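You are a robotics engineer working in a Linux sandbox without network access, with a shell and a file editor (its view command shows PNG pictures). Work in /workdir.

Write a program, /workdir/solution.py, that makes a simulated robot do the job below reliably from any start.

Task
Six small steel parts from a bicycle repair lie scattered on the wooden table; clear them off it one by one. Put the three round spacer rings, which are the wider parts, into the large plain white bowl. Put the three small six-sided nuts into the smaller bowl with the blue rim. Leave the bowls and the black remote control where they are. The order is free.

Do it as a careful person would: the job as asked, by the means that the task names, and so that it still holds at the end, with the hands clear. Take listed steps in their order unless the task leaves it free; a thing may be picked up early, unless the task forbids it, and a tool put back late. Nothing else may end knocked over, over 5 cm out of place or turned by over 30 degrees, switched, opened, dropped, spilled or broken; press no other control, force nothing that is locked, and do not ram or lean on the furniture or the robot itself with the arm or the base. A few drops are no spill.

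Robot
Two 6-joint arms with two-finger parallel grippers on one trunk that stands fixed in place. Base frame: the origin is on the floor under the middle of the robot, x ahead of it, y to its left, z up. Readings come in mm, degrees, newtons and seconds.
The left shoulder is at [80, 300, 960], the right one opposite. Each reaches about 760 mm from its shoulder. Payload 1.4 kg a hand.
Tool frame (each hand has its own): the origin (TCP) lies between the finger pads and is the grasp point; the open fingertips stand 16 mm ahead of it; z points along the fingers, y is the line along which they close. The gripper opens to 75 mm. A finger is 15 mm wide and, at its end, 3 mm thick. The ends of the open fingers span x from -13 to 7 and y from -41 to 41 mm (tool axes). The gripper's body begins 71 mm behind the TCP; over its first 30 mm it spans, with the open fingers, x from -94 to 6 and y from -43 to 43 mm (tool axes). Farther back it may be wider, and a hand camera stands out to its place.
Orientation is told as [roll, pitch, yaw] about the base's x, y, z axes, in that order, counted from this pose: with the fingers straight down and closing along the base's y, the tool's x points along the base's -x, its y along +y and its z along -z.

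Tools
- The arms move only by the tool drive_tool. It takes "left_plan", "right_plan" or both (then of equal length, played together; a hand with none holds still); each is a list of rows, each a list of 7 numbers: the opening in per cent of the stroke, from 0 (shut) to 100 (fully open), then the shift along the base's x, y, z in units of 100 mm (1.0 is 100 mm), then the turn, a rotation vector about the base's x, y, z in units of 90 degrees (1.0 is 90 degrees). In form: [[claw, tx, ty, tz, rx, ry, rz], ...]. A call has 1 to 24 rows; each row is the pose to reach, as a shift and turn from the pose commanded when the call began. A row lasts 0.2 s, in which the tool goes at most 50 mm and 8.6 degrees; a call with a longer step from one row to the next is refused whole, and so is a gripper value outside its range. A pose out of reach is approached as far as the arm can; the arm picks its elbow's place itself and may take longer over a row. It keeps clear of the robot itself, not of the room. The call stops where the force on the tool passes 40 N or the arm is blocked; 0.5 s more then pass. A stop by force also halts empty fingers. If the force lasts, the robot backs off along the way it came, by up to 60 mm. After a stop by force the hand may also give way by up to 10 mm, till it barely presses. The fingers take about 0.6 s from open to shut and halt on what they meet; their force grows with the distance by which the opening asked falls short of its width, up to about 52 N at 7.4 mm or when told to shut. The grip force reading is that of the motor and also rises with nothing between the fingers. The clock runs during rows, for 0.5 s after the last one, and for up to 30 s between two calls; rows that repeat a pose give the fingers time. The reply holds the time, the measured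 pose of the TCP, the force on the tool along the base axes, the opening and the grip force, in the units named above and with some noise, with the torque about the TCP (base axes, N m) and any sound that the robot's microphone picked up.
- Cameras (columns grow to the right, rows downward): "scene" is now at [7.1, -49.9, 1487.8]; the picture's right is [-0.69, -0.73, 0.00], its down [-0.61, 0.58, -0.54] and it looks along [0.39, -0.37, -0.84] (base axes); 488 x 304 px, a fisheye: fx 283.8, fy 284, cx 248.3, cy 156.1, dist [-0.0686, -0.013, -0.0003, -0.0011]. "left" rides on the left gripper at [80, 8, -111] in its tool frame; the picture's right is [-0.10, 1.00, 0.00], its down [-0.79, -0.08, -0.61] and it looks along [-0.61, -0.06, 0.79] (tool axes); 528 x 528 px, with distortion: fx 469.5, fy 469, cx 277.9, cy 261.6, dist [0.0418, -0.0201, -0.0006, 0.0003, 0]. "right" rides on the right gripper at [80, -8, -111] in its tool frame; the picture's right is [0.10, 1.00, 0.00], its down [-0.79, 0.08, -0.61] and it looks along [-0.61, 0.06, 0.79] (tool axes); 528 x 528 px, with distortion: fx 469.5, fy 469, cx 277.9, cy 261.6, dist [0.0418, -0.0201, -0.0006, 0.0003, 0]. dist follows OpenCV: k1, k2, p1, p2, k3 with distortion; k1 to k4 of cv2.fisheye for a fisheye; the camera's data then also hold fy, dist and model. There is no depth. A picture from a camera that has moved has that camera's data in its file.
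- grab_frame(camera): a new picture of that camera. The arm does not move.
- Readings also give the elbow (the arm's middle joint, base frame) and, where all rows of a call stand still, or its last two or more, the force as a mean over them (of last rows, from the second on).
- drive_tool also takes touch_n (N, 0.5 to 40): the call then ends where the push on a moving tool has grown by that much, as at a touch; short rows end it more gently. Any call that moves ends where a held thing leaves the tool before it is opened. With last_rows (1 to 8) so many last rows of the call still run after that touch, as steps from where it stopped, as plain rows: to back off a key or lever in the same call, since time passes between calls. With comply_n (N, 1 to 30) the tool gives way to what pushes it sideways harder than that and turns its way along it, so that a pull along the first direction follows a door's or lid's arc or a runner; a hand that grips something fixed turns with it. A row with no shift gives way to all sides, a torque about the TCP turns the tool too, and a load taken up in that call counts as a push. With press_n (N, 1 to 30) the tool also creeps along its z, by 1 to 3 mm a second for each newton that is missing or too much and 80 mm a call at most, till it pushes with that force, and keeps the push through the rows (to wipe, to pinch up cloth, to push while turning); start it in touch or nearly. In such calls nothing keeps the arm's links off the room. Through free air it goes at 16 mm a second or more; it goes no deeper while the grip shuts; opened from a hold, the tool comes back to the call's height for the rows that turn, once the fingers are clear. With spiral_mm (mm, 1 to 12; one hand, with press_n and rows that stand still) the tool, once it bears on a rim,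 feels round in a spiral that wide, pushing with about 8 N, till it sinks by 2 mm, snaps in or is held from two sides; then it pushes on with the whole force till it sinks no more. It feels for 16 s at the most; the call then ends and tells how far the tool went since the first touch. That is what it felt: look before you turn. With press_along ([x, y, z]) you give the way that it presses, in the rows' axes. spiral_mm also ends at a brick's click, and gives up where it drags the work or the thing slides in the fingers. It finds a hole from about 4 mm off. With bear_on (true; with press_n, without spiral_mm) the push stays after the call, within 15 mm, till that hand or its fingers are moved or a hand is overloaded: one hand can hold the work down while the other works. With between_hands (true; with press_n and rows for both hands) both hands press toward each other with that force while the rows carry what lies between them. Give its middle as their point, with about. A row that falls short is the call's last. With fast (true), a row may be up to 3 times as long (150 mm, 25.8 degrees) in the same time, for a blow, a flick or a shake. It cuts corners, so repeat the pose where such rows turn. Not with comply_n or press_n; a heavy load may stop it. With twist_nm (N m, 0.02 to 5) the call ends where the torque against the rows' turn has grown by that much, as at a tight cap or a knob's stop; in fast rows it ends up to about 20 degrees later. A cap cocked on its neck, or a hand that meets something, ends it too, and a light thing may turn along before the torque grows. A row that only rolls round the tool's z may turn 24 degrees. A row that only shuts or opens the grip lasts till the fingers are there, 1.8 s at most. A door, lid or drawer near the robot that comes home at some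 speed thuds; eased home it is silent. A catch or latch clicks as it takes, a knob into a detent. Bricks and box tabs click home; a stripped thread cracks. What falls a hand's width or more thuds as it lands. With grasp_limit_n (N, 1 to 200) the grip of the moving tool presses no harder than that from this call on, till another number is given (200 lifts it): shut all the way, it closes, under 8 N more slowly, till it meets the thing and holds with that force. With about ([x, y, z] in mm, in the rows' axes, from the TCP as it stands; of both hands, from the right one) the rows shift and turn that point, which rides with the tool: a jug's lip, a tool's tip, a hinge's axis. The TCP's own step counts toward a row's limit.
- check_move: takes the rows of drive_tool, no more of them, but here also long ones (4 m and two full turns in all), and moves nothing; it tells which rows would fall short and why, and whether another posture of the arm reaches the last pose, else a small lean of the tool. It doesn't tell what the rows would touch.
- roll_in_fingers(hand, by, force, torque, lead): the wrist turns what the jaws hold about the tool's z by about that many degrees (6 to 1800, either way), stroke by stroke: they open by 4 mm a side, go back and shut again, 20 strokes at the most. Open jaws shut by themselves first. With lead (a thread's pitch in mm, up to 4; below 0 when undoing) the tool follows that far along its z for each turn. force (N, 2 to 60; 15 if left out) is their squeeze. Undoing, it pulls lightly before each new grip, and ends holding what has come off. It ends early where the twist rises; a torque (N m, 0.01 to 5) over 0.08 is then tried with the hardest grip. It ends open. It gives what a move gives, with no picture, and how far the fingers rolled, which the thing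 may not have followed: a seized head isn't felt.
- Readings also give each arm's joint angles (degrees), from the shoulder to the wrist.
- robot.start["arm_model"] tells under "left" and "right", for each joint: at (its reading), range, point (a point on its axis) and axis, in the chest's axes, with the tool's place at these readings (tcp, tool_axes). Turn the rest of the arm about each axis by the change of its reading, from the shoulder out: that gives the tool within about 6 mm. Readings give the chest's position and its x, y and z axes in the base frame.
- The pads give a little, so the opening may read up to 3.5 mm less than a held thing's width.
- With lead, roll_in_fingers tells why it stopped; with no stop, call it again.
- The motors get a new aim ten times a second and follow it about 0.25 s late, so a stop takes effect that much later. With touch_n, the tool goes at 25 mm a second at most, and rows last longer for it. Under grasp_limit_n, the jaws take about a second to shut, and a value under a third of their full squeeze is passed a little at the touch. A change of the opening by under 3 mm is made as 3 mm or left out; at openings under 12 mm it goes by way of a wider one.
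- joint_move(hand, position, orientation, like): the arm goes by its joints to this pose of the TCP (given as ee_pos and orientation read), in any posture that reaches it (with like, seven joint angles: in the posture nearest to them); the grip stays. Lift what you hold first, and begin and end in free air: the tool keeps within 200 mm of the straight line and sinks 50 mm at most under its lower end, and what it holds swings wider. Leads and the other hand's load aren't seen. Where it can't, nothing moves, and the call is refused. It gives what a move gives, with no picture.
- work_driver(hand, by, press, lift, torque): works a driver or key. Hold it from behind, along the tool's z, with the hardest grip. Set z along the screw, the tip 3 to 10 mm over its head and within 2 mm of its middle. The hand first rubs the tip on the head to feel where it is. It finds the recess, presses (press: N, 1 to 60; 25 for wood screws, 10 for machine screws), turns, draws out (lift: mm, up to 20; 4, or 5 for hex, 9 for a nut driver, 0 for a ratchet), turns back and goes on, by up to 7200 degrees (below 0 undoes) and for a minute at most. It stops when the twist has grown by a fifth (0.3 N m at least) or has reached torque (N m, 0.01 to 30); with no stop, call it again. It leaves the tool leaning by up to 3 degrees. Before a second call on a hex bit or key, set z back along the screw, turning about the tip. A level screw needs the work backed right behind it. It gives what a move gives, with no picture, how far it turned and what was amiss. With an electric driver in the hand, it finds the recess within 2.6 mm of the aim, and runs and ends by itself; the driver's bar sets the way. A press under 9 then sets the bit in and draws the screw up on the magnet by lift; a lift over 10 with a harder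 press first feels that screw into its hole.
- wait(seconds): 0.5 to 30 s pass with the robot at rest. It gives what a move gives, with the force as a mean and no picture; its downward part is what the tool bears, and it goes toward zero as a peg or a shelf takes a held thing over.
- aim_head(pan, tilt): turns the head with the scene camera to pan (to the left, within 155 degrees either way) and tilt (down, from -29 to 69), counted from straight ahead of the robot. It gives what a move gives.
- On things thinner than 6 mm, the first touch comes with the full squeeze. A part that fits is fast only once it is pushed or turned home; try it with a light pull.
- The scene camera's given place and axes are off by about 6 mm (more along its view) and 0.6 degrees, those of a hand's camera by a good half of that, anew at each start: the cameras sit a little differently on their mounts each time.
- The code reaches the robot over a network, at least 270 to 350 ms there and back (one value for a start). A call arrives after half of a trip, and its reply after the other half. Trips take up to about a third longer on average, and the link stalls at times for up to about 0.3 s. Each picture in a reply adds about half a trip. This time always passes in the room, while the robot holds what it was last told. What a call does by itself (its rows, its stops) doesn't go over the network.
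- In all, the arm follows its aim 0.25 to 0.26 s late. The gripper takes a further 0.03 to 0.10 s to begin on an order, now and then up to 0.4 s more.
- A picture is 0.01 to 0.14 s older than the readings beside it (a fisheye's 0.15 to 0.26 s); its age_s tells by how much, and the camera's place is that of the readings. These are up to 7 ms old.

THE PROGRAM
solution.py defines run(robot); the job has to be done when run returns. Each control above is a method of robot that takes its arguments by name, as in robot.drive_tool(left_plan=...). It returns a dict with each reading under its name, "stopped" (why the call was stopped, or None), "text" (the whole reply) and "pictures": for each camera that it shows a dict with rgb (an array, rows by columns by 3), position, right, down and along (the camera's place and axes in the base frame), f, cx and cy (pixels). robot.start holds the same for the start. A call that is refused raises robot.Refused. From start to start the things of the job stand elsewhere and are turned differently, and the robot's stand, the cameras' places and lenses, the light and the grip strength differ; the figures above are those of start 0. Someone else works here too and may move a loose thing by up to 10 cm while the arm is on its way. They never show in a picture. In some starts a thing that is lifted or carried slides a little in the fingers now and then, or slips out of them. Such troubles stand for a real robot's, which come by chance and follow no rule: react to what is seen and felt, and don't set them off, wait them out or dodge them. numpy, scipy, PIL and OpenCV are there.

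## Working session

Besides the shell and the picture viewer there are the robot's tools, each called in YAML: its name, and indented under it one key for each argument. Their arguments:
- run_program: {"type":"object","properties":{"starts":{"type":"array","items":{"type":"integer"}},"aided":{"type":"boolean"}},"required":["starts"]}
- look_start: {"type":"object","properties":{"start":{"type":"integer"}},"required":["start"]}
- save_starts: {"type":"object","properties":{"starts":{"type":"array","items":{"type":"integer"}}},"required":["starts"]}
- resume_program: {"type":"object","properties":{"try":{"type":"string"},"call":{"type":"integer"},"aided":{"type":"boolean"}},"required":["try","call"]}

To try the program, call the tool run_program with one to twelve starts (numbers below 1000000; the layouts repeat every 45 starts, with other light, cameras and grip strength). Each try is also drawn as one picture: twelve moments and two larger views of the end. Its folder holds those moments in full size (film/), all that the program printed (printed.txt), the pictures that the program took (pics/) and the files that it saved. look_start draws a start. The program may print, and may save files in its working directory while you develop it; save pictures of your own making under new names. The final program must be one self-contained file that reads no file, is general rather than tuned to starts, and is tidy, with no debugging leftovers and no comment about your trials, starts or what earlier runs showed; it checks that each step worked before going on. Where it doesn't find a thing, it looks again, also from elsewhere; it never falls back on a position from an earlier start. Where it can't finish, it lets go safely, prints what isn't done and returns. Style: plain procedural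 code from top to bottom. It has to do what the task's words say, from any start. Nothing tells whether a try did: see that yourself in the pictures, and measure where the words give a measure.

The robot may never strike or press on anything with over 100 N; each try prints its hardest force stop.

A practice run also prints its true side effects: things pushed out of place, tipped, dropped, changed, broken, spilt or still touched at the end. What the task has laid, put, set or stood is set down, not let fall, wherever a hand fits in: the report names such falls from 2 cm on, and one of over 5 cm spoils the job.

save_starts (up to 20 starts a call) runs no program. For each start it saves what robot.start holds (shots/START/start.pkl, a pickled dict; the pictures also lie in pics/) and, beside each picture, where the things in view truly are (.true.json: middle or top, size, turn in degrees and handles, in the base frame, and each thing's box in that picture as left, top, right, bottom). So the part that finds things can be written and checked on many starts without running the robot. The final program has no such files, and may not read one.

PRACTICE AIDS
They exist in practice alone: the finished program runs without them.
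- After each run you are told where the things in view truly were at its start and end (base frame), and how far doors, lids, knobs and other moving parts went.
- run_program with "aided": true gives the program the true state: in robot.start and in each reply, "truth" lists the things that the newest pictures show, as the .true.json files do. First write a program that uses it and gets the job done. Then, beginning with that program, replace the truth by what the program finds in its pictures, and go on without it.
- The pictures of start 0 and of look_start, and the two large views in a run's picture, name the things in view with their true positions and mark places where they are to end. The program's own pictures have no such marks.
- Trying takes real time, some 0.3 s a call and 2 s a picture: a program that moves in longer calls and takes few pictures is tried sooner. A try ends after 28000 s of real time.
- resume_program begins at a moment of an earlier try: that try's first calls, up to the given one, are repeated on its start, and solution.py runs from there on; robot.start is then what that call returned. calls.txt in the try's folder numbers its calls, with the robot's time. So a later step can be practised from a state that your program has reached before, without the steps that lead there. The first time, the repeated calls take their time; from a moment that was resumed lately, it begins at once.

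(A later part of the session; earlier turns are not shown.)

```bash
cd /workdir; cat dev/src/10_head.py dev/src/20_geom.py dev/src/25_arm.py dev/src/30_cam.py
```

```text
"""Clears three spacer rings and three nuts off a table, each kind into its bowl.

The head camera finds the things roughly. The hand cameras find them exactly, and their
pictures also calibrate the arms, whose readings are some millimetres and degrees off.
Lengths are in mm and angles in degrees; places are in the base frame.
"""
from types import SimpleNamespace as Record

import cv2
import numpy as np
from scipy import ndimage
from scipy.optimize import minimize
from scipy.spatial.transform import Rotation

# ---------------------------------------------------------------- the things of the job

PARTS = ("ring", "nut")
BOWLS = ("blue bowl", "white bowl")
BOWL_FOR = {"ring": "white bowl", "nut": "blue bowl"}
PARTS_OF_A_KIND = 3

TABLE = 760.0  # height of the table top
HEIGHT = {"ring": 10.0, "nut": 8.0, "white bowl": 71.0, "blue bowl": 51.0}
RADIUS = {"ring": 17.0, "nut": 10.2, "white bowl": 75.0, "blue bowl": 52.0}
WIDTH = {"ring": 34.0, "nut": 22.0}  # at the widest
REMOTE_HEIGHT = 28.0

# Distances from a thing's middle, and its height over the table at each, as seen from above.
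PROFILE = {"ring": ([0, 17.5], [10, 10]), "nut": ([0, 11.5], [8, 8]),
           "white bowl": ([33, 50, 61, 68, 71, 76], [8, 16, 30, 48, 71, 71]),
           "blue bowl": ([23, 36, 43, 47, 48, 53], [7, 13, 23, 36, 51, 51])}


# ---------------------------------------------------------------- geometry

def turn(vector):
    """Rotation matrices from rotation vectors."""
    vector = np.asarray(vector, float)
    flat = Rotation.from_rotvec(vector.reshape(-1, 3), degrees=True).as_matrix()
    return flat.reshape(vector.shape[:-1] + (3, 3))


def turn_vector(matrix):
    return Rotation.from_matrix(matrix).as_rotvec(degrees=True)


def apply(matrix, vector):
    return np.einsum("...ij,...j->...i", matrix, vector)


def length(vector):
    return np.linalg.norm(vector, axis=-1)


def bearing(vector):
    return np.degrees(np.arctan2(vector[..., 1], vector[..., 0]))


def direction(angle):
    return np.stack([np.cos(np.radians(angle)), np.sin(np.radians(angle))], -1)


def at_height(xy, z):
    xy = np.asarray(xy, float)
    return np.concatenate([xy, np.broadcast_to(z, xy.shape[:-1])[..., None]], -1)


def combinations(*choices):
    return [grid.ravel().astype(float) for grid in np.meshgrid(*choices, indexing="ij")]


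# ---------------------------------------------------------------- the model of an arm

JOINTS = [0, 1, 3, 4, 5, 6]  # the third of the seven listed joints does not move
FINGERS_DOWN = np.diag([-1.0, 1.0, -1.0])
PARKED = np.array([-28.0, -10.0, 104.0, 86.0, 90.0, 0.0])  # folded beside the trunk
READY = np.array([0.0, 35.0, 85.0, 45.0, 90.0, 0.0])
STROKE = 75.0
PAD = np.array([-1.5, 0.0, 9.0])  # where the fingers meet a part, in the tool's axes
TIP = np.array([6.6, 0.0, 16.0])  # the fingertips' lowest edge

# With its elbow nearly straight an arm moves sloppily and reads its friction as a large force.
ELBOW = 2
BENT, STRETCHED = 40.0, 22.0  # the least elbow angle: as a rule, and where reach demands it

# How far an arm's readings may be off: the zeros of six joints, the sag of three,
# the camera's shift and turn on its mount, and the whole arm's shift and lean against the table.
ERROR_SIZES = np.array([0.7, 1, 1, 2, 2, 2] + [0.6] * 3 + [3.5] * 3 + [0.4] * 3 + [6, 6, 2] + [0.7] * 2)
LEAN_ABOUT = np.array([500.0, 0.0, TABLE])
NO_ERRORS = np.zeros(len(ERROR_SIZES))


def tool_axes(heading, tilt):
    """The tool with level fingertips that lean forward by tilt, towards heading."""
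    return turn(np.multiply.outer(heading, [0, 0, 1])) @ turn(np.multiply.outer(tilt, [0, -1, 0])) @ FINGERS_DOWN


def read_pose(reply, side):
    axes = Rotation.from_euler("xyz", reply[side + "_orientation"], degrees=True).as_matrix() @ FINGERS_DOWN
    return np.array(reply[side + "_ee_pos"], float), axes


def make_arm(start, index, side):
    model = {key: np.array(value, float) for key, value in start["arm_model"][side].items()}
    chest, axis = np.array(start["chest position"]), model["axis"][JOINTS]
    limits = model["range"][JOINTS] + [2, -2]
    place, axes = read_pose(start, side)
    camera = make_view(start["pictures"][side])
    return Record(
        index=index, side=side, zero=model["at"][JOINTS], axis=axis / length(axis)[:, None], limits=limits,
        point=model["point"][JOINTS] + chest, tcp=model["tcp"] + chest,
        axes=Rotation.from_matrix(model["tool_axes"].T).as_matrix(),
        camera_place=(camera.place - place) @ axes, camera_axes=axes.T @ camera.axes,
        joints=model["at"][JOINTS], command=model["at"][JOINTS], width=start[side + "_width"],
        opening=STROKE, errors=NO_ERRORS, views=0, linked=False)


def reach_to(arm, spots):
    """How far spots of the table lie from an arm's shoulder, seen from above."""
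    return length(spots - arm.point[0, :2])


def heading_to(arm, spot):
    return bearing(spot - arm.point[0, :2])


def chain(arm, joints):
    """The tool's place and axes, then each joint's axis and a point on it."""
    rotation = np.broadcast_to(np.eye(3), joints.shape[:-1] + (3, 3))
    shift, axes, points = 0.0, [], []
    for index, (axis, point) in enumerate(zip(arm.axis, arm.point)):
        axes.append(rotation @ axis)
        points.append(rotation @ point + shift)
        rotation = rotation @ turn(np.multiply.outer(joints[..., index] - arm.zero[index], axis))
        shift = points[-1] - rotation @ point
    return rotation @ arm.tcp + shift, rotation @ arm.axes, np.stack(axes, -2), np.stack(points, -2)


def true_chain(arm, joints, errors):
    """The same for an arm whose readings are off by these errors."""
    points = chain(arm, joints)[3]
    bent = joints + errors[..., :6]
    bent[..., 1:4] += errors[..., 6:9] * length((points[..., 5:, :] - points[..., 1:4, :])[..., :2]) / 500
    place, axes, *rest = chain(arm, bent)
    lean = turn(at_height(errors[..., 18:], 0.0))
    return apply(lean, place - LEAN_ABOUT) + LEAN_ABOUT + errors[..., 15:18], lean @ axes, *rest


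def true_pose(arm, joints):
    return true_chain(arm, joints, arm.errors)[:2]


def camera_pose(arm, place, axes, errors):
    return (place + apply(axes, arm.camera_place + errors[..., 9:12]),
            axes @ turn(errors[..., 12:15]) @ arm.camera_axes)


def solve_joints(arm, place, axes, seed, errors, limits):
    """Joint angles that bring the tool as near as it gets to poses, and by how much it misses."""
    joints = np.broadcast_to(seed, place.shape[:-1] + (6,))
    for _ in range(20):
        at, at_axes, axis, point = true_chain(arm, joints, errors)
        miss = np.concatenate([place - at, 3 * turn_vector(axes @ at_axes.swapaxes(-1, -2))], -1)
        slopes = np.concatenate([np.radians(np.cross(axis, at[..., None, :] - point)), 3 * axis], -1)
        pull = apply(slopes, miss)
        slopes[((joints <= limits[:, 0]) & (pull < 0)) | ((joints >= limits[:, 1]) & (pull > 0))] = 0
        normal = slopes @ slopes.swapaxes(-1, -2) + np.multiply.outer(0.005 + 0.04 * length(miss), np.eye(6))
        step = np.linalg.solve(normal, apply(slopes, miss)[..., None])[..., 0]
        joints = np.clip(joints + step / np.maximum(np.abs(step).max(-1, keepdims=True) / 25, 1), *limits.T)
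    return joints, length(miss)


def joints_for(arm, place, axes, seed=None, elbow=BENT):
    """What the joints have to read for the tool to be truly at these poses, and the miss."""
    if seed is None:
        seed = READY + np.multiply.outer(heading_to(arm, place[..., :2]) * arm.axis[0, 2], np.eye(6)[0])
    limits = arm.limits.copy()
    limits[ELBOW, 0] = elbow
    return solve_joints(arm, place, axes, seed, arm.errors, limits)


def joints_read(arm, place, axes, seed):
    """The joint angles behind a pose that the robot has read; poses come with finer digits."""
    return solve_joints(arm, place, axes, seed, NO_ERRORS, arm.limits + [-2, 2])[0]


# ---------------------------------------------------------------- cameras

def make_view(picture):
    """A picture and its camera. Wood has warmth; steel and china have next to none."""
    rgb = cv2.GaussianBlur(np.asarray(picture["rgb"], np.float32), (0, 0), 0.6)
    value = rgb.max(2)
    warmth = np.log((0.6 * rgb[..., 0] + 0.4 * rgb[..., 1] + 12) / (rgb[..., 2] + 12))
    brightness = np.percentile(value, 90)
    patches = ndimage.label(value < 0.42 * brightness)[0]
    gripper = np.isin(patches, patches[-1]) & (patches > 0)
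    return Record(
        value=value, whiteness=rgb.min(2), free=~ndimage.binary_dilation(gripper, iterations=4),
        warmth=warmth, light=np.log(rgb.mean(2) + 25), brightness=brightness,
        wood_warmth=np.percentile(warmth[value > 0.5 * brightness], 80),
        place=np.array(picture["position"], float),
        axes=Rotation.from_matrix(np.array([picture["right"], picture["down"], picture["along"]]).T).as_matrix(),
        focal=np.array([picture["f"], picture.get("fy", picture["f"])], float),
        centre=np.array([picture["cx"], picture["cy"]], float),
        dist=np.array(picture.get("dist", [0.0] * 5), float), fisheye=picture.get("model") == "fisheye")


def project(view, points):
    """Pixels at which points appear."""
    seen = (np.asarray(points, float) - view.place) @ view.axes
    flat = seen[..., :2] / np.maximum(seen[..., 2:], 1.0)
    square = flat[..., :1] ** 2 + flat[..., 1:] ** 2 + 1e-12
    if view.fisheye:
        angle = np.arctan(np.sqrt(square))
        stretch = angle * np.polyval([*view.dist[3::-1], 1], angle ** 2) / np.sqrt(square)
    else:
        stretch = np.polyval([view.dist[1], view.dist[0], 1], np.minimum(square, 1.2))
    return view.centre + view.focal * flat * stretch


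def sample(image, pixels):
    """An image's values at rows and columns of pixels; NaN outside the picture."""
    pixels = np.clip(pixels, -50, 5000).astype(np.float32)
    return cv2.remap(np.asarray(image, np.float32), pixels, None, cv2.INTER_LINEAR,
                     borderMode=cv2.BORDER_CONSTANT, borderValue=(np.nan,) * 4)


def sight_lines(view, pixels):
    """Lines of sight through pixels, in the camera's axes."""
    flat = (np.asarray(pixels, float) - view.centre) / view.focal
    for _ in range(8):
        flat = flat + (pixels - project(view, view.place + at_height(flat, 1.0) @ view.axes.T * 100)) / view.focal
    lines = at_height(flat, 1.0)
    return lines / length(lines)[..., None]
```

```bash
cd /workdir; cat dev/src/40_find.py dev/src/42_head.py
```

```text
# ---------------------------------------------------------------- finding things in a picture

SIGHT_RANGE = 520.0  # how far off a hand camera still makes out a part

# The edge by which a thing is found: its radius, and how much warmer the colour is outside it.
EDGE_RADIUS = {"ring": 17.0, "nut": 9.5, "white bowl": 75.0, "blue bowl": 49.0}
EDGE_STEP = {"ring": 0.05, "nut": 0.05, "white bowl": 0.025, "blue bowl": -0.05}

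# How well an edge has to match and what share of it has to show; it takes more to believe in a new thing.
LEAST = {"ring": Record(score=0.7, share=0.7, new_score=0.82, new_share=0.9),
         "nut": Record(score=0.7, share=0.7, new_score=0.82, new_share=0.9),
         "white bowl": Record(score=0.5, share=0.4, new_score=0.55, new_share=0.7),
         "blue bowl": Record(score=0.75, share=0.4, new_score=0.9, new_share=0.7)}

# How far an outline's size may be off; a glint can cut off one side of a part.
SIZE_ERROR = {"ring": 0.23, "nut": 0.23, "white bowl": 0.13, "blue bowl": 0.13}


def outline(kind, yaw, count):
    """Points of the edge that shows best: a part's top face, a bowl's rim. Yaw is a flat's normal."""
    angle = (np.arange(count) + 0.5) * 360 / count
    radius = EDGE_RADIUS[kind] / (np.cos(np.radians(angle % 60 - 30)) if kind == "nut" else np.ones(count))
    return radius[:, None] * direction(angle + yaw - 30)


def edge_slopes(view, blur):
    """Slopes of warmth and light along columns and rows; NaN on the gripper."""
    slopes = [ndimage.gaussian_filter(image, blur, order) * np.hypot(blur, 1)
              for image in (view.warmth, view.light) for order in ((0, 1), (1, 0))]
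    return np.where(view.free[..., None], np.stack(slopes, -1), np.nan).astype(np.float32)


def outline_match(view, slopes, kind, outlines, softness=1.0):
    """How well outlines follow edges with warmer ground outside, and the share of each in view."""
    pixels = project(view, at_height(outlines, TABLE + HEIGHT[kind]))
    along = np.roll(pixels, -1, 1) - np.roll(pixels, 1, 1)
    along /= length(along)[..., None] + 1e-9
    outward = along[..., ::-1] * [-1, 1]
    found = sample(slopes, pixels) / softness
    warmer = (found[..., :2] * outward).sum(-1)
    across, lengthwise = (np.abs((found[..., 2:] * way).sum(-1)) for way in (outward, along))
    evidence = np.tanh(warmer / EDGE_STEP[kind]) + 0.5 * (np.tanh(across / 0.1) - np.tanh(lengthwise / 0.1))
    share = np.isfinite(evidence).mean(-1)
    return np.nan_to_num(evidence).mean(-1) / np.maximum(share, 0.45), share


def fit_outline(view, slopes, kind, near, size):
    """Fits place, size and yaw of one thing, starting near it."""
    def match(values, softness):
        points = values[:2] + values[2] * outline(kind, values[3], 120)
        return [value[0] for value in outline_match(view, slopes, kind, points[None], softness)]

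    def misfit(values):
        return -match(values, 2.5)[0]

    yaws = range(0, 60, 10) if kind == "nut" else [0]
    start = min((np.r_[near, size * factor, yaw] for factor in (0.96, 1, 1.04) for yaw in yaws), key=misfit)
    simplex = start + np.vstack([np.zeros(4), np.diag([1.0, 1.0, 0.02, 6.0])])
    best = minimize(misfit, start, method="Nelder-Mead",
                    options={"initial_simplex": simplex, "xatol": 0.1, "fatol": 1e-3, "maxfev": 250}).x
    score, share = match(best, 1.0)
    return Record(kind=kind, place=best[:2], size=best[2], yaw=best[3], score=score, share=share)


def rough_outlines(view, slopes, kind, slack):
    """Places and sizes, best first, at which a round outline fits. Slack is the doubt about size."""
    stride, beyond, spacing = (3, 0, 0.14) if kind in PARTS else (6, 90, 0.05)
    rows, columns = view.value.shape
    pixels = np.stack(np.meshgrid(np.arange(-beyond, columns + beyond, stride),
                                  np.arange(-beyond, rows + beyond, stride)), -1)
    lines = sight_lines(view, pixels) @ view.axes.T
    distance = (TABLE + HEIGHT[kind] - view.place[2]) / np.minimum(lines[..., 2], -1e-6)
    places = view.place[:2] + distance[..., None] * lines[..., :2]
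    near = (distance > 0) & (distance < SIGHT_RANGE) & (lines[..., 2] < -0.28)
    if not near.any():
        return []
    sizes = np.exp(spacing * np.arange(-int(slack / spacing), int(slack / spacing) + 1))
    score = np.zeros(sizes.shape + near.shape)
    for layer, size in zip(score, sizes):
        layer[near] = outline_match(view, slopes, kind, places[near, None] + size * outline(kind, 0, 18))[0]
    peaks = np.argwhere((score == ndimage.maximum_filter(score, (1, 7, 7))) & (score > 0.35))
    peaks = peaks[np.argsort(-score[tuple(peaks.T)])]
    return [(places[row, column], sizes[layer]) for layer, row, column in peaks]


def colours_fit(view, kind, place, size):
    """A bowl is bright and pale inside; a part has wood around it."""
    spread = RADIUS[kind] + 7 if kind in PARTS else 0.7 * RADIUS[kind]
    pixels = project(view, at_height(place + size * spread * direction(np.arange(0, 360, 10)), TABLE + HEIGHT[kind]))
    free, value, warmth = (sample(image, pixels[None])[0] for image in (view.free, view.value, view.warmth))
    coloured = warmth > 0 if kind in PARTS else warmth < max(0.8 * view.wood_warmth, 0.18)
    good = (free > 0.5) & (value > 0.4 * view.brightness) & coloured
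    return good.sum() > 0.6 * max((free > 0.5).sum(), 25 if kind in PARTS else 10)


def hides(view, thing, kind, place, rim=0.0):
    """Whether a thing lies in the way from the camera to the top of another of this kind."""
    top = at_height(place, TABLE + HEIGHT[kind])
    heights = TABLE + HEIGHT[thing.kind] * np.array([0.5, 0.75, 1.0])
    passed = view.place + np.outer((heights - view.place[2]) / (top[2] - view.place[2]), top - view.place)
    return (length(passed[:, :2] - thing.place) < (RADIUS[thing.kind] + rim) * np.array([0.9, 0.97, 1])).any()


def find_things(view, kinds, slack, bowls):
    """Fits of all things of these kinds that a hand camera shows, apart from the known bowls' contents."""
    coarse, fine = edge_slopes(view, 1.8 if kinds is PARTS else 3.0), edge_slopes(view, 1.0)
    found = []
    for kind in kinds:
        others = [bowl for bowl in bowls if bowl.kind != kind]
        fits = []
        for place, size in rough_outlines(view, coarse, kind, slack):
            hidden = any(hides(view, thing, kind, place) for thing in others + found)
            if len(fits) < (8 if kind in PARTS else 3) and not hidden and colours_fit(view, kind, place, size):
                fits.append(fit_outline(view, fine, kind, place, size))
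        for fit in sorted(fits, key=lambda fit: -fit.score):
            least, size_error = LEAST[kind], abs(np.log(max(fit.size, 0.1)))
            sound = fit.score > least.score and fit.share > least.share and size_error < SIZE_ERROR[kind]
            fit.certain = fit.score > least.new_score and fit.share > least.new_share and size_error < slack + 0.07
            second_bowl = kind in BOWLS and any(other.kind == kind for other in found)
            hidden = any(hides(view, thing, kind, fit.place, 3.0) for thing in others + found)
            if sound and not second_bowl and not hidden:
                found.append(fit)
    return found


def find_fingertip(view, guess):
    """The pixel of a dark fingertip that points up in the picture, against a bright ground."""
    column, row = np.round(guess).astype(int)
    box = view.value[max(row - 35, 0):row + 55, max(column - 40, 0):column + 40]
    if box.shape != (90, 80):
        return None
    dark, bright = np.percentile(box[60:], 10), np.median(box[:20])
    patches = ndimage.label(box < (dark + bright) / 2)[0]
    lowest = patches[-1][patches[-1] > 0]
    if bright < dark + 70 or not len(lowest):
        return None
    finger = patches == np.bincount(lowest).argmax()
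    top = np.argmax(finger.sum(1) >= 3)
    if not 3 <= top <= 65 or finger[top + 2].sum() > 16 or finger[top + 14].sum() > 30:
        return None
    return np.array([column - 40 + np.nonzero(finger[top + 1:top + 5])[1].mean(), row - 35 + top - 0.5])


# ---------------------------------------------------------------- the map of the table

CELL = 2.0
CELLS = np.stack(np.meshgrid(np.arange(100, 1100, CELL), np.arange(-800, 800, CELL), indexing="ij"), -1)


def disc(radius):
    size = 2 * round(radius / CELL) + 1
    return cv2.getStructuringElement(cv2.MORPH_ELLIPSE, (size, size))


def map_value(chart, places):
    index = np.rint((places[..., :2] - CELLS[0, 0]) / CELL).astype(int)
    return chart[np.clip(index[..., 0], 0, chart.shape[0] - 1), np.clip(index[..., 1], 0, chart.shape[1] - 1)]


def on_map(view, image):
    return np.nan_to_num(sample(image, project(view, at_height(CELLS, TABLE + 5))))


def is_table(world, places):
    return map_value(world.table, places) & ~map_value(world.remote, places)


def largest_patch(mask):
    patches = ndimage.label(mask)[0]
    return ((patches == np.bincount(patches[patches > 0], minlength=1).argmax()) & mask).astype(np.uint8)


def map_table(world, view):
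    """Maps the table and the remote control on it. Overexposure can turn the table's wood white."""
    value, whiteness, warmth = (on_map(view, image) for image in (view.value, view.whiteness, view.warmth))
    wood = (whiteness > 0.68 * np.percentile(whiteness, 85)) & ((warmth > 0.03) | (whiteness > 240))
    wood = cv2.morphologyEx(wood.astype(np.uint8), cv2.MORPH_OPEN, disc(8))
    wood = cv2.morphologyEx(largest_patch(wood > 0), cv2.MORPH_CLOSE, disc(36))
    table = ndimage.binary_fill_holes(wood).astype(np.uint8)
    table = cv2.morphologyEx(table, cv2.MORPH_OPEN, np.ones((201, 201), np.uint8), borderValue=0)
    inner = cv2.erode(table, disc(10), borderValue=0) > 0
    black = (inner & (value < 0.5 * np.percentile(value, 85))).astype(np.uint8)
    remote = largest_patch(cv2.morphologyEx(black, cv2.MORPH_CLOSE, disc(20)) > 0)
    world.table = cv2.dilate(table, disc(16)) > 0
    world.remote = cv2.dilate(remote * (remote.sum() * CELL ** 2 > 4000), disc(16)) > 0
    return inner & ~world.remote


def odd_spots(view, ground):
    """Spots that are darker or colder than the ground around them, by more than the wood's grain is."""
    oddness = 0.0
    for image, weight in ((on_map(view, view.light), 1.0), (on_map(view, view.warmth), 0.5)):
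        oddness += weight * (cv2.morphologyEx(image * ground, cv2.MORPH_CLOSE, disc(24)) - image) * ground
    oddness = cv2.GaussianBlur(oddness, (0, 0), 8 / CELL)
    least = min(0.015 + 2 * np.percentile(oddness[ground], 90), 0.125)
    return list(CELLS[(oddness == cv2.dilate(oddness, disc(30))) & (oddness > least)])
```

```bash
cd /workdir; cat dev/src/45_calib.py dev/src/50_move.py
```

```text
# ---------------------------------------------------------------- calibration
# Every sighting of a thing or a fingertip gives three linear equations in the errors of
# the arm that saw it and in the thing's place. All of them are solved together.

FIRST_VIEWS = 3  # views of parts that an arm needs before its places are trusted


def make_sighting(arm, view, line, distance, depth_doubt, point, in_tool):
    """Equations which say that a point, of the room or the tool, lies on a line of sight."""
    trials = arm.errors + np.vstack([NO_ERRORS, np.diag(0.1 * ERROR_SIZES)])
    place, axes = true_chain(arm, view.joints, trials)[:2]
    camera, camera_axes = camera_pose(arm, place, axes, trials)
    depth = np.outer(line, line)
    weight = (np.eye(3) - depth) / (0.5 + 0.0015 * distance) + depth / (depth_doubt * distance)
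    target = place + axes @ point if in_tool else point
    miss = (apply(camera_axes.swapaxes(1, 2), target - camera) - distance * line) @ weight
    by_errors = (miss[1:] - miss[0]).T / (0.1 * ERROR_SIZES)
    by_place = (0 if in_tool else 1) * weight @ camera_axes[0].T[:, :2]
    return Record(arm=arm, thing=None, by_errors=by_errors, by_place=by_place, trust=1.0,
                  value=by_errors @ arm.errors + by_place @ point[:2] - miss[0])


def equations(world, sighting, thing):
    """A sighting's three rows in the whole system."""
    count = len(ERROR_SIZES)
    rows = np.zeros((3, 2 * count + 2 * len(world.things)))
    rows[:, sighting.arm.index * count:][:, :count] = sighting.by_errors
    if thing is not None:
        rows[:, 2 * count + 2 * thing.index:][:, :2] = sighting.by_place
    return rows


def calibrate(world):
    """Least squares over all sightings, with less trust in those that disagree."""
    rows = np.array([equations(world, sighting, sighting.thing) for sighting in world.sightings])
    values = np.array([sighting.value for sighting in world.sightings])
    trust = np.array([sighting.trust for sighting in world.sightings])
    prior = np.diag(np.r_[ERROR_SIZES ** -2, ERROR_SIZES ** -2, np.full(2 * len(world.things), 1e-9)])
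    for _ in range(5):
        weighted = (rows * trust[:, None, None]).reshape(-1, len(prior))
        world.doubt = np.linalg.inv(prior + weighted.T @ rows.reshape(-1, len(prior)))
        world.unknowns = world.doubt @ weighted.T @ values.ravel()
        trust = 1 / (1 + (length(rows @ world.unknowns - values) / 3) ** 2)
    errors, places = np.split(world.unknowns, [2 * len(ERROR_SIZES)])
    for arm, value in zip(world.arms, errors.reshape(2, -1)):
        arm.errors = value
    for thing, value in zip(world.things, places.reshape(-1, 2)):
        thing.place = value
    for sighting, value in zip(world.sightings, trust):
        sighting.trust = value


def surprise(world, sighting, thing):
    """By how many standard deviations a sighting misses a known thing."""
    rows = equations(world, sighting, thing)
    miss = rows @ world.unknowns - sighting.value
    return np.sqrt(miss @ np.linalg.solve(np.eye(3) + rows @ world.doubt @ rows.T, miss))


def place_camera(arm, view):
    view.place, view.axes = camera_pose(arm, *true_pose(arm, view.joints), arm.errors)


def note_fingertips(world, arm, view):
    place, axes = true_pose(arm, view.joints)
    for side in (-1, 1) if arm.width > 14 else ():
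        tip = np.array([6.6, side * (arm.width / 2 + 1.5), 13.7])
        pixel = find_fingertip(view, project(view, place + axes @ tip))
        if pixel is not None:
            distance = length(tip - arm.camera_place)
            world.sightings.append(make_sighting(arm, view, sight_lines(view, pixel), distance, 1.0, tip, True))
            calibrate(world)


def cover_held_part(arm, view):
    place, axes = true_pose(arm, view.joints)
    column, row = project(view, place + axes @ PAD)
    radius = view.focal[0] * (arm.width / 2 + 7) / length(PAD - arm.camera_place)
    rows, columns = np.indices(view.free.shape)
    view.free &= np.hypot(rows - row, columns - column) > radius


def note_things(world, arm, view, fits):
    """Enters what a picture shows: as a known thing where one fits, else as a new one."""
    waiting = []
    for fit in fits:
        top = at_height(fit.place, TABLE + HEIGHT[fit.kind])
        seen = (top - view.place) @ view.axes / fit.size
        depth_doubt = (0.05 if fit.kind in PARTS else 0.012) / fit.share ** 2
        waiting.append((fit, make_sighting(arm, view, seen / length(seen), length(seen), depth_doubt, top, False)))
    while waiting:
        pairs = [(surprise(world, sighting, thing), index, thing)
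                 for index, (fit, sighting) in enumerate(waiting) for thing in on_table(world, fit.kind)
                 if thing.seen_in is not view and (arm.linked or thing.kind in BOWLS or arm.side in thing.seen_by)]
        size, index, thing = min(pairs, key=lambda pair: pair[0], default=(np.inf, 0, None))
        fit, sighting = waiting.pop(index if size < 6 else 0)
        if size >= 6:
            if not fit.certain:
                continue
            for old in on_table(world, fit.kind):
                old.present = fit.kind in PARTS and (old.seen_in is view or length(old.place - fit.place) > 18)
            thing = Record(kind=fit.kind, index=len(world.things), present=True, seen_by=set(), tries=0)
            world.things.append(thing)
        sighting.thing, thing.yaw, thing.seen_in = thing, fit.yaw, view
        thing.seen_by.add(arm.side)
        for each in world.arms:
            each.linked |= len(thing.seen_by) == 2
        world.sightings.append(sighting)
        calibrate(world)


def on_table(world, *kinds):
    return [thing for thing in world.things if thing.present and thing.kind in kinds]


def plainly_in_view(world, view, thing):
    """Whether a picture would surely show a thing if it still lay at its place."""
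    edge = at_height(thing.place + (RADIUS[thing.kind] + 5) * direction(np.arange(0, 360, 15)),
                     TABLE + HEIGHT[thing.kind])
    way = edge.mean(0) - view.place
    covered = any(hides(view, bowl, thing.kind, thing.place, RADIUS[thing.kind] + 5)
                  for bowl in on_table(world, *BOWLS) if HEIGHT[bowl.kind] > HEIGHT[thing.kind])
    share = (sample(view.free, project(view, edge)[None]) > 0.5).mean()
    near_and_steep = length(way) < min(0.85 * SIGHT_RANGE, -2.2 * way[2])
    return share > (0.95 if thing.kind in PARTS else 0.8) and near_and_steep and not covered


def forget_missing(world, view):
    """Drops things that a picture should have shown, and parts that are only a glint under a bowl's rim."""
    for thing in on_table(world, *BOWLS, *PARTS):
        thing.present = thing.seen_in is view or not plainly_in_view(world, view, thing)
    for bowl in on_table(world, *BOWLS):
        for part in on_table(world, *PARTS):
            part.present = length(part.place - bowl.place) > 0.9 * RADIUS[bowl.kind]


def look(world, arm):
    """Takes a picture with a hand camera and brings the calibration and the things up to date."""
    take_readings(arm, world.robot.wait(seconds=0.8))  # the hand swings for a moment after a move
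    view = make_view(world.robot.grab_frame(camera=arm.side)["pictures"][arm.side])
    axes = view.axes @ arm.camera_axes.T
    view.joints = joints_read(arm, view.place - axes @ arm.camera_place, axes, arm.joints)
    place_camera(arm, view)
    if arm.opening:
        note_fingertips(world, arm, view)
    else:
        cover_held_part(arm, view)
    calibrated = arm.views >= FIRST_VIEWS
    for kinds in (BOWLS, PARTS) if calibrated else (PARTS,):
        place_camera(arm, view)
        fits = find_things(view, kinds, 0.06 if calibrated else 0.16, known_bowls(world))
        note_things(world, arm, view, [fit for fit in fits if is_table(world, fit.place)])
    place_camera(arm, view)
    if calibrated:
        forget_missing(world, view)
    arm.views += any(thing.seen_in is view for thing in world.things)
    return view


# ---------------------------------------------------------------- moving

TRAVEL_HEIGHT = TABLE + 150  # a move by the joints may sink 50 mm and still clears the bowls
GRIP_FORCE = 20.0  # ample for these light parts, which a harder grip can squeeze out


def take_readings(arm, reply):
    seed = np.array(reply[arm.side + "_joint angles"])[JOINTS]
    arm.joints = joints_read(arm, *read_pose(reply, arm.side), seed)
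    arm.width = reply[arm.side + "_width"]


def move(world, arm, goal, control, **arguments):
    """Calls a control that takes an arm to these joint angles. False if it is refused or stopped."""
    try:
        reply = control(**arguments)
    except world.robot.Refused:
        return False
    take_readings(arm, reply)
    arm.command = arm.joints if reply["stopped"] else goal
    return not reply["stopped"]


def drive_rows(world, arm, joints):
    """Commands postures, one a row, with the arm's present opening."""
    start, start_axes = chain(arm, arm.command)[:2]
    places, axes = chain(arm, joints)[:2]
    rows = np.column_stack([np.full(len(joints), 100 * arm.opening / STROKE),
                            (places - start) / 100, turn_vector(axes @ start_axes.T) / 90])
    return move(world, arm, joints[-1], world.robot.drive_tool, grasp_limit_n=GRIP_FORCE,
                **{arm.side + "_plan": rows.tolist()})


def drive(world, arm, path):
    """Follows a path of postures, starting and ending gently. False if the robot stopped it."""
    false_alarms = 0
    while len(path):
        path = np.vstack([arm.command, path])
        marks = np.r_[0, np.cumsum(np.maximum(np.abs(np.diff(path, axis=0)).max(1) / 6, 1))]
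        span = marks[-1] / np.ceil(marks[-1] / 16)
        time = np.linspace(0, 1, max(int(np.ceil(1.5 * span)), 4) + 1)[1:]
        steps = span * time ** 2 * (3 - 2 * time)
        if drive_rows(world, arm, np.column_stack([np.interp(steps, marks, angles) for angles in path.T])):
            path = path[marks > span + 1e-6]
        elif false_alarms < 3 and arm.joints[ELBOW] < BENT - 5 and arm.width > 10:
            false_alarms += 1
            path = path[min(length(chain(arm, path)[0] - chain(arm, arm.joints)[0]).argmin() + 1, len(path) - 1):]
        else:
            return False
    return True


def set_opening(world, arm, opening):
    arm.opening = opening
    return drive_rows(world, arm, arm.command[None])


def glide(world, arm, poses, step=30.0, elbow=BENT):
    """Takes the tool along straight lines through true poses, or as near them as it gets."""
    start, start_axes = true_pose(arm, arm.command)
    path = [arm.command]
    for place, axes in poses:
        swing = turn_vector(axes @ start_axes.T)
        count = int(max(length(place - start) / step, length(swing) / 6)) + 1
        share = np.arange(1, count + 1)[:, None] / count
        line = start + share * (place - start), turn(share * swing) @ start_axes
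        path.extend(joints_for(arm, *line, path[-1], elbow)[0])
        start, start_axes = place, axes
    return drive(world, arm, path[1:])


def settle(world, arm, place, axes):
    """Takes up the joints' friction, which leaves each short of its aim."""
    goal = joints_for(arm, place, axes, arm.joints, STRETCHED)[0]
    for _ in range(3):
        if length(place - true_pose(arm, arm.joints)[0]) < 1.8:
            break
        missing, lag = goal - arm.joints, arm.command - arm.joints
        lead = np.where(lag * missing > 0, np.minimum(np.abs(lag), 1.6), np.minimum(np.abs(lag) / 2, 0.4))
        if not drive(world, arm, [np.where(np.abs(missing) > 0.05, goal + np.sign(missing) * lead, arm.command)]):
            break


def rise(world, arm, height):
    place, axes = true_pose(arm, arm.command)
    if place[2] < height - 5 or arm.width < arm.opening - 5:
        glide(world, arm, [(at_height(place[:2], max(height, place[2])), axes)])


def swing_to(world, arm, joints):
    """Goes up, then by the joints to a posture high over the table."""
    for other in world.arms:
        if other is not arm and not np.array_equal(joints, PARKED):
            park(world, other)
    rise(world, arm, TRAVEL_HEIGHT)
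    place, axes = chain(arm, joints)[:2]
    orientation = Rotation.from_matrix(axes @ FINGERS_DOWN).as_euler("xyz", degrees=True)
    return move(world, arm, joints, world.robot.joint_move, hand=arm.side, position=place.tolist(),
                orientation=orientation.tolist(), like=np.insert(joints, 2, 0).tolist())


def park(world, arm):
    return np.array_equal(arm.command, PARKED) or swing_to(world, arm, PARKED)
```

```bash
cd /workdir; cat dev/src/60_plan.py
```

```text
# ---------------------------------------------------------------- planning

LET_GO = 8.0  # how much wider than a part the fingers open to release it
HIGHEST_RELEASE = 60.0  # of a part's middle over the table; from there it falls just under 50 mm into a bowl


def hand_points(arm, opening):
    """Points on the underside of fingers, gripper body, camera and wrist, in the tool's axes."""
    points = []
    for back in range(0, 70, 4):
        web = np.interp(back, [0, 16, 26, 36, 46, 54], [-4, -16, -27, -42, -64, -92])
        outer = opening / 2 + 3 + 0.3 * back
        points += [(x, side * outer, TIP[2] - back)
                   for x in np.linspace(web, TIP[0], 3 + int(-web / 8)) for side in (-1, 1)]
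    across = np.linspace(-1, 1, 11) * max(43, opening / 2 + 26)
    points += [(x, y, -54) for x in np.linspace(-94, 6, 11) for y in across]
    points += [(6, y, z) for z in (-64, -74, -84) for y in across]
    points += [(x, arm.camera_place[1] + y, z) for x in np.linspace(6, 97, 11) for y in (-15, 0, 15)
               for z in (-102, -131)]
    points += [(0, y, z) for y in (-35, 0, 35) for z in range(-140, -220, -12)]
    return np.array(points)


def part_points(kind, grasp_axes):
    """Points on a held part, in the tool's axes, with its middle first."""
    edge = RADIUS[kind] * direction(np.arange(0, 360, 30))
    level = np.vstack([[0, 0, HEIGHT[kind] / 2], at_height(edge, 0.0), at_height(edge, HEIGHT[kind])])
    return (level - grip_place(np.zeros(2), grasp_axes) + [0, 0, TABLE]) @ grasp_axes


def grip_place(spot, axes):
    """The tool's place with the pads at a spot and the fingertips on the table."""
    return at_height(spot - (axes @ PAD)[..., :2], TABLE - (axes @ TIP)[..., 2])


def relief(world, without=None):
    """Height of the things over the table, for each cell of the map."""
    heights = np.where(world.remote, REMOTE_HEIGHT, 0.0)
    for thing in known_bowls(world) + on_table(world, *PARTS):
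        radii, tops = PROFILE[thing.kind]
        filling = max([HEIGHT[kind] for kind in world.delivered if BOWL_FOR[kind] == thing.kind], default=0)
        if thing is not without:
            tops = np.maximum(tops, tops[0] + filling)
            heights = np.maximum(heights, np.interp(length(CELLS - thing.place), radii, tops, right=0))
    return heights.astype(np.float32)


def lowest_height(heights, margin, xy, axes, points):
    """How low the tool may come straight down, keeping a margin from the things."""
    widened = cv2.dilate(heights, disc(margin))
    widened += 0.5 * margin * (widened > 0)
    turned = points @ axes.swapaxes(-1, -2)
    return TABLE + (map_value(widened, turned[..., :2] + xy[..., None, :]) - turned[..., 2]).max(-1)


def posture_cost(joints):
    """The arms avoid a stretched elbow, and swinging out into the unknown room beside the table."""
    return np.maximum(BENT + 8 - joints[:, ELBOW], 0) + np.maximum(PARKED[0] - joints[:, 0], 0)


def plan_view(arm, spot, height=0.0, aside=0.0, lean=0.0, distance=300.0):
    """A posture from which the hand camera sees a spot, in the part of the picture that the fingers leave free."""
    swing, tilt, farther = combinations(range(-45, 46, 15), range(-10, 51, 5), (0, 40, 80, 130))
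    axes = tool_axes(heading_to(arm, spot) + swing, tilt)
    line = axes @ arm.camera_axes @ [0, -0.31, 0.95]
    place = at_height(spot, TABLE + height) - (distance + farther)[:, None] * line - axes @ arm.camera_place
    joints, miss = joints_for(arm, place, axes)
    cost = np.abs(tilt - lean) + np.abs(swing - aside) / 2 + farther / 5 + posture_cost(joints)
    cost[(miss > 1) | (place[:, 2] < TRAVEL_HEIGHT) | (reach_to(arm, place[:, :2]) < 170)] = np.inf
    best = cost.argmin()
    return Record(cost=cost[best], arm=arm, joints=joints[best], place=place[best], axes=axes[best])


def plan_grasp(world, arm, part):
    """The best way to take a part: within reach, clear of its neighbours, a nut by its flats."""
    swing, tilt = combinations(range(-90, 91, 5), [*range(0, 45, 5), *range(44, 53, 2)])
    heading = heading_to(arm, part.place) + swing
    axes = tool_axes(heading, tilt)
    place = grip_place(part.place, axes)
    joints, miss = joints_for(arm, place, axes, elbow=STRETCHED)
    cost = np.abs(tilt - 12) / 2 + np.abs(swing) / 8 + posture_cost(joints) + np.where(miss > 3, np.inf, 20 * miss)
    if part.kind == "nut":
        cost += np.abs((heading - part.yaw) % 60 - 30) / 4
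    heights, best = relief(world, without=part), Record(cost=np.inf)
    for margin, spare, penalty in ((10, 24, 0), (6, 18, 12), (4, 12, 30), (2, 8, 60)):
        opening = WIDTH[part.kind] + spare
        free = lowest_height(heights, margin, place[:, :2], axes, hand_points(arm, opening)) < place[:, 2] + 0.5
        total = np.where(free, cost + penalty, np.inf)
        if total.min() < best.cost:
            index = total.argmin()
            best = Record(cost=total[index], axes=axes[index], ahead=direction(heading[index]), opening=opening)
    return best


def plan_release(world, arm, kind, grasp_axes, middle, spread, wish=0.0):
    """The pose within reach that brings a held part lowest, within some spread around a place."""
    ticks = np.linspace(-spread, spread, 7)
    swing, tilt, *shift = combinations(range(-45, 46, 15), [*range(0, 48, 4), *range(48, 76, 2)], ticks, ticks)
    shift = np.stack(shift, -1)
    swing, tilt, shift = (values[length(shift) < 1.06 * spread] for values in (swing, tilt, shift))
    axes = tool_axes(heading_to(arm, middle) + swing, tilt)
    held = part_points(kind, grasp_axes)
    xy = middle + shift - (axes @ held[0])[:, :2]
    points = np.vstack([held, hand_points(arm, WIDTH[kind] + LET_GO)])
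    for margin in (5, 2):
        place = at_height(xy, lowest_height(relief(world), margin, xy, axes, points))
        over_table = place[:, 2] + (axes @ held[0])[:, 2] - TABLE
        joints, miss = joints_for(arm, place, axes, elbow=STRETCHED)
        cost = over_table + np.abs(tilt - 12) / 20 + np.abs(swing) / 30 + length(shift - wish) / 4
        cost += posture_cost(joints) / 3 + 2 * np.maximum(over_table - 42, 0)
        cost[(miss > 0.3) | (over_table > HIGHEST_RELEASE - 3)] = np.inf
        best = cost.argmin()
        if np.isfinite(cost[best]) and over_table[best] < HIGHEST_RELEASE - 12:
            break
    return Record(cost=cost[best], place=place[best], axes=axes[best], tilt=tilt[best], over_table=over_table[best])


def plan_drop_off(world, arm, kind, grasp_axes):
    """The release of a part in its bowl; each part of a kind gets its own third of the floor."""
    bowl = bowl_for(world, kind)
    beside = RADIUS[kind] * direction(120.0 * world.delivered.count(kind))
    return plan_release(world, arm, kind, grasp_axes, bowl.place, RADIUS[bowl.kind] - RADIUS[kind] - 14, beside)


def meeting_spot(world):
    """A free piece of table that both arms reach."""
    free = cv2.erode((world.table & (relief(world) == 0)).astype(np.uint8), disc(70), borderValue=0) > 0
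    farther = np.maximum(*(reach_to(arm, CELLS) for arm in world.arms))
    return CELLS.reshape(-1, 2)[np.where(free, farther, np.inf).argmin()]


def plan_route(world, arm, kind, start, end):
    """Corners of a way between two places that does not lead over the wrong bowl."""
    way = end - start
    aside = direction(bearing(way) + 90)
    for bowl in known_bowls(world):
        share = (bowl.place - start) @ way / (way @ way + 1e-9)
        berth = RADIUS[bowl.kind] + 50
        if bowl.kind != BOWL_FOR[kind] and 0 < share < 1 and abs((bowl.place - start) @ aside) < berth - 10:
            corners = [bowl.place + berth * aside, bowl.place - berth * aside]
            corners = [corner for corner in corners if reach_to(arm, corner) < reach_to(arm, end) + 30]
            corners.sort(key=lambda corner: length(corner - start) + length(end - corner))
            return [start, *corners[:1], end]
    return [start, end]


def bowl_for(world, kind):
    """The bowl for a kind of part, where it was last seen."""
    return next((thing for thing in world.things[::-1] if thing.kind == BOWL_FOR[kind]), None)


def known_bowls(world):
    return [bowl for bowl in (bowl_for(world, kind) for kind in PARTS) if bowl is not None]
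```

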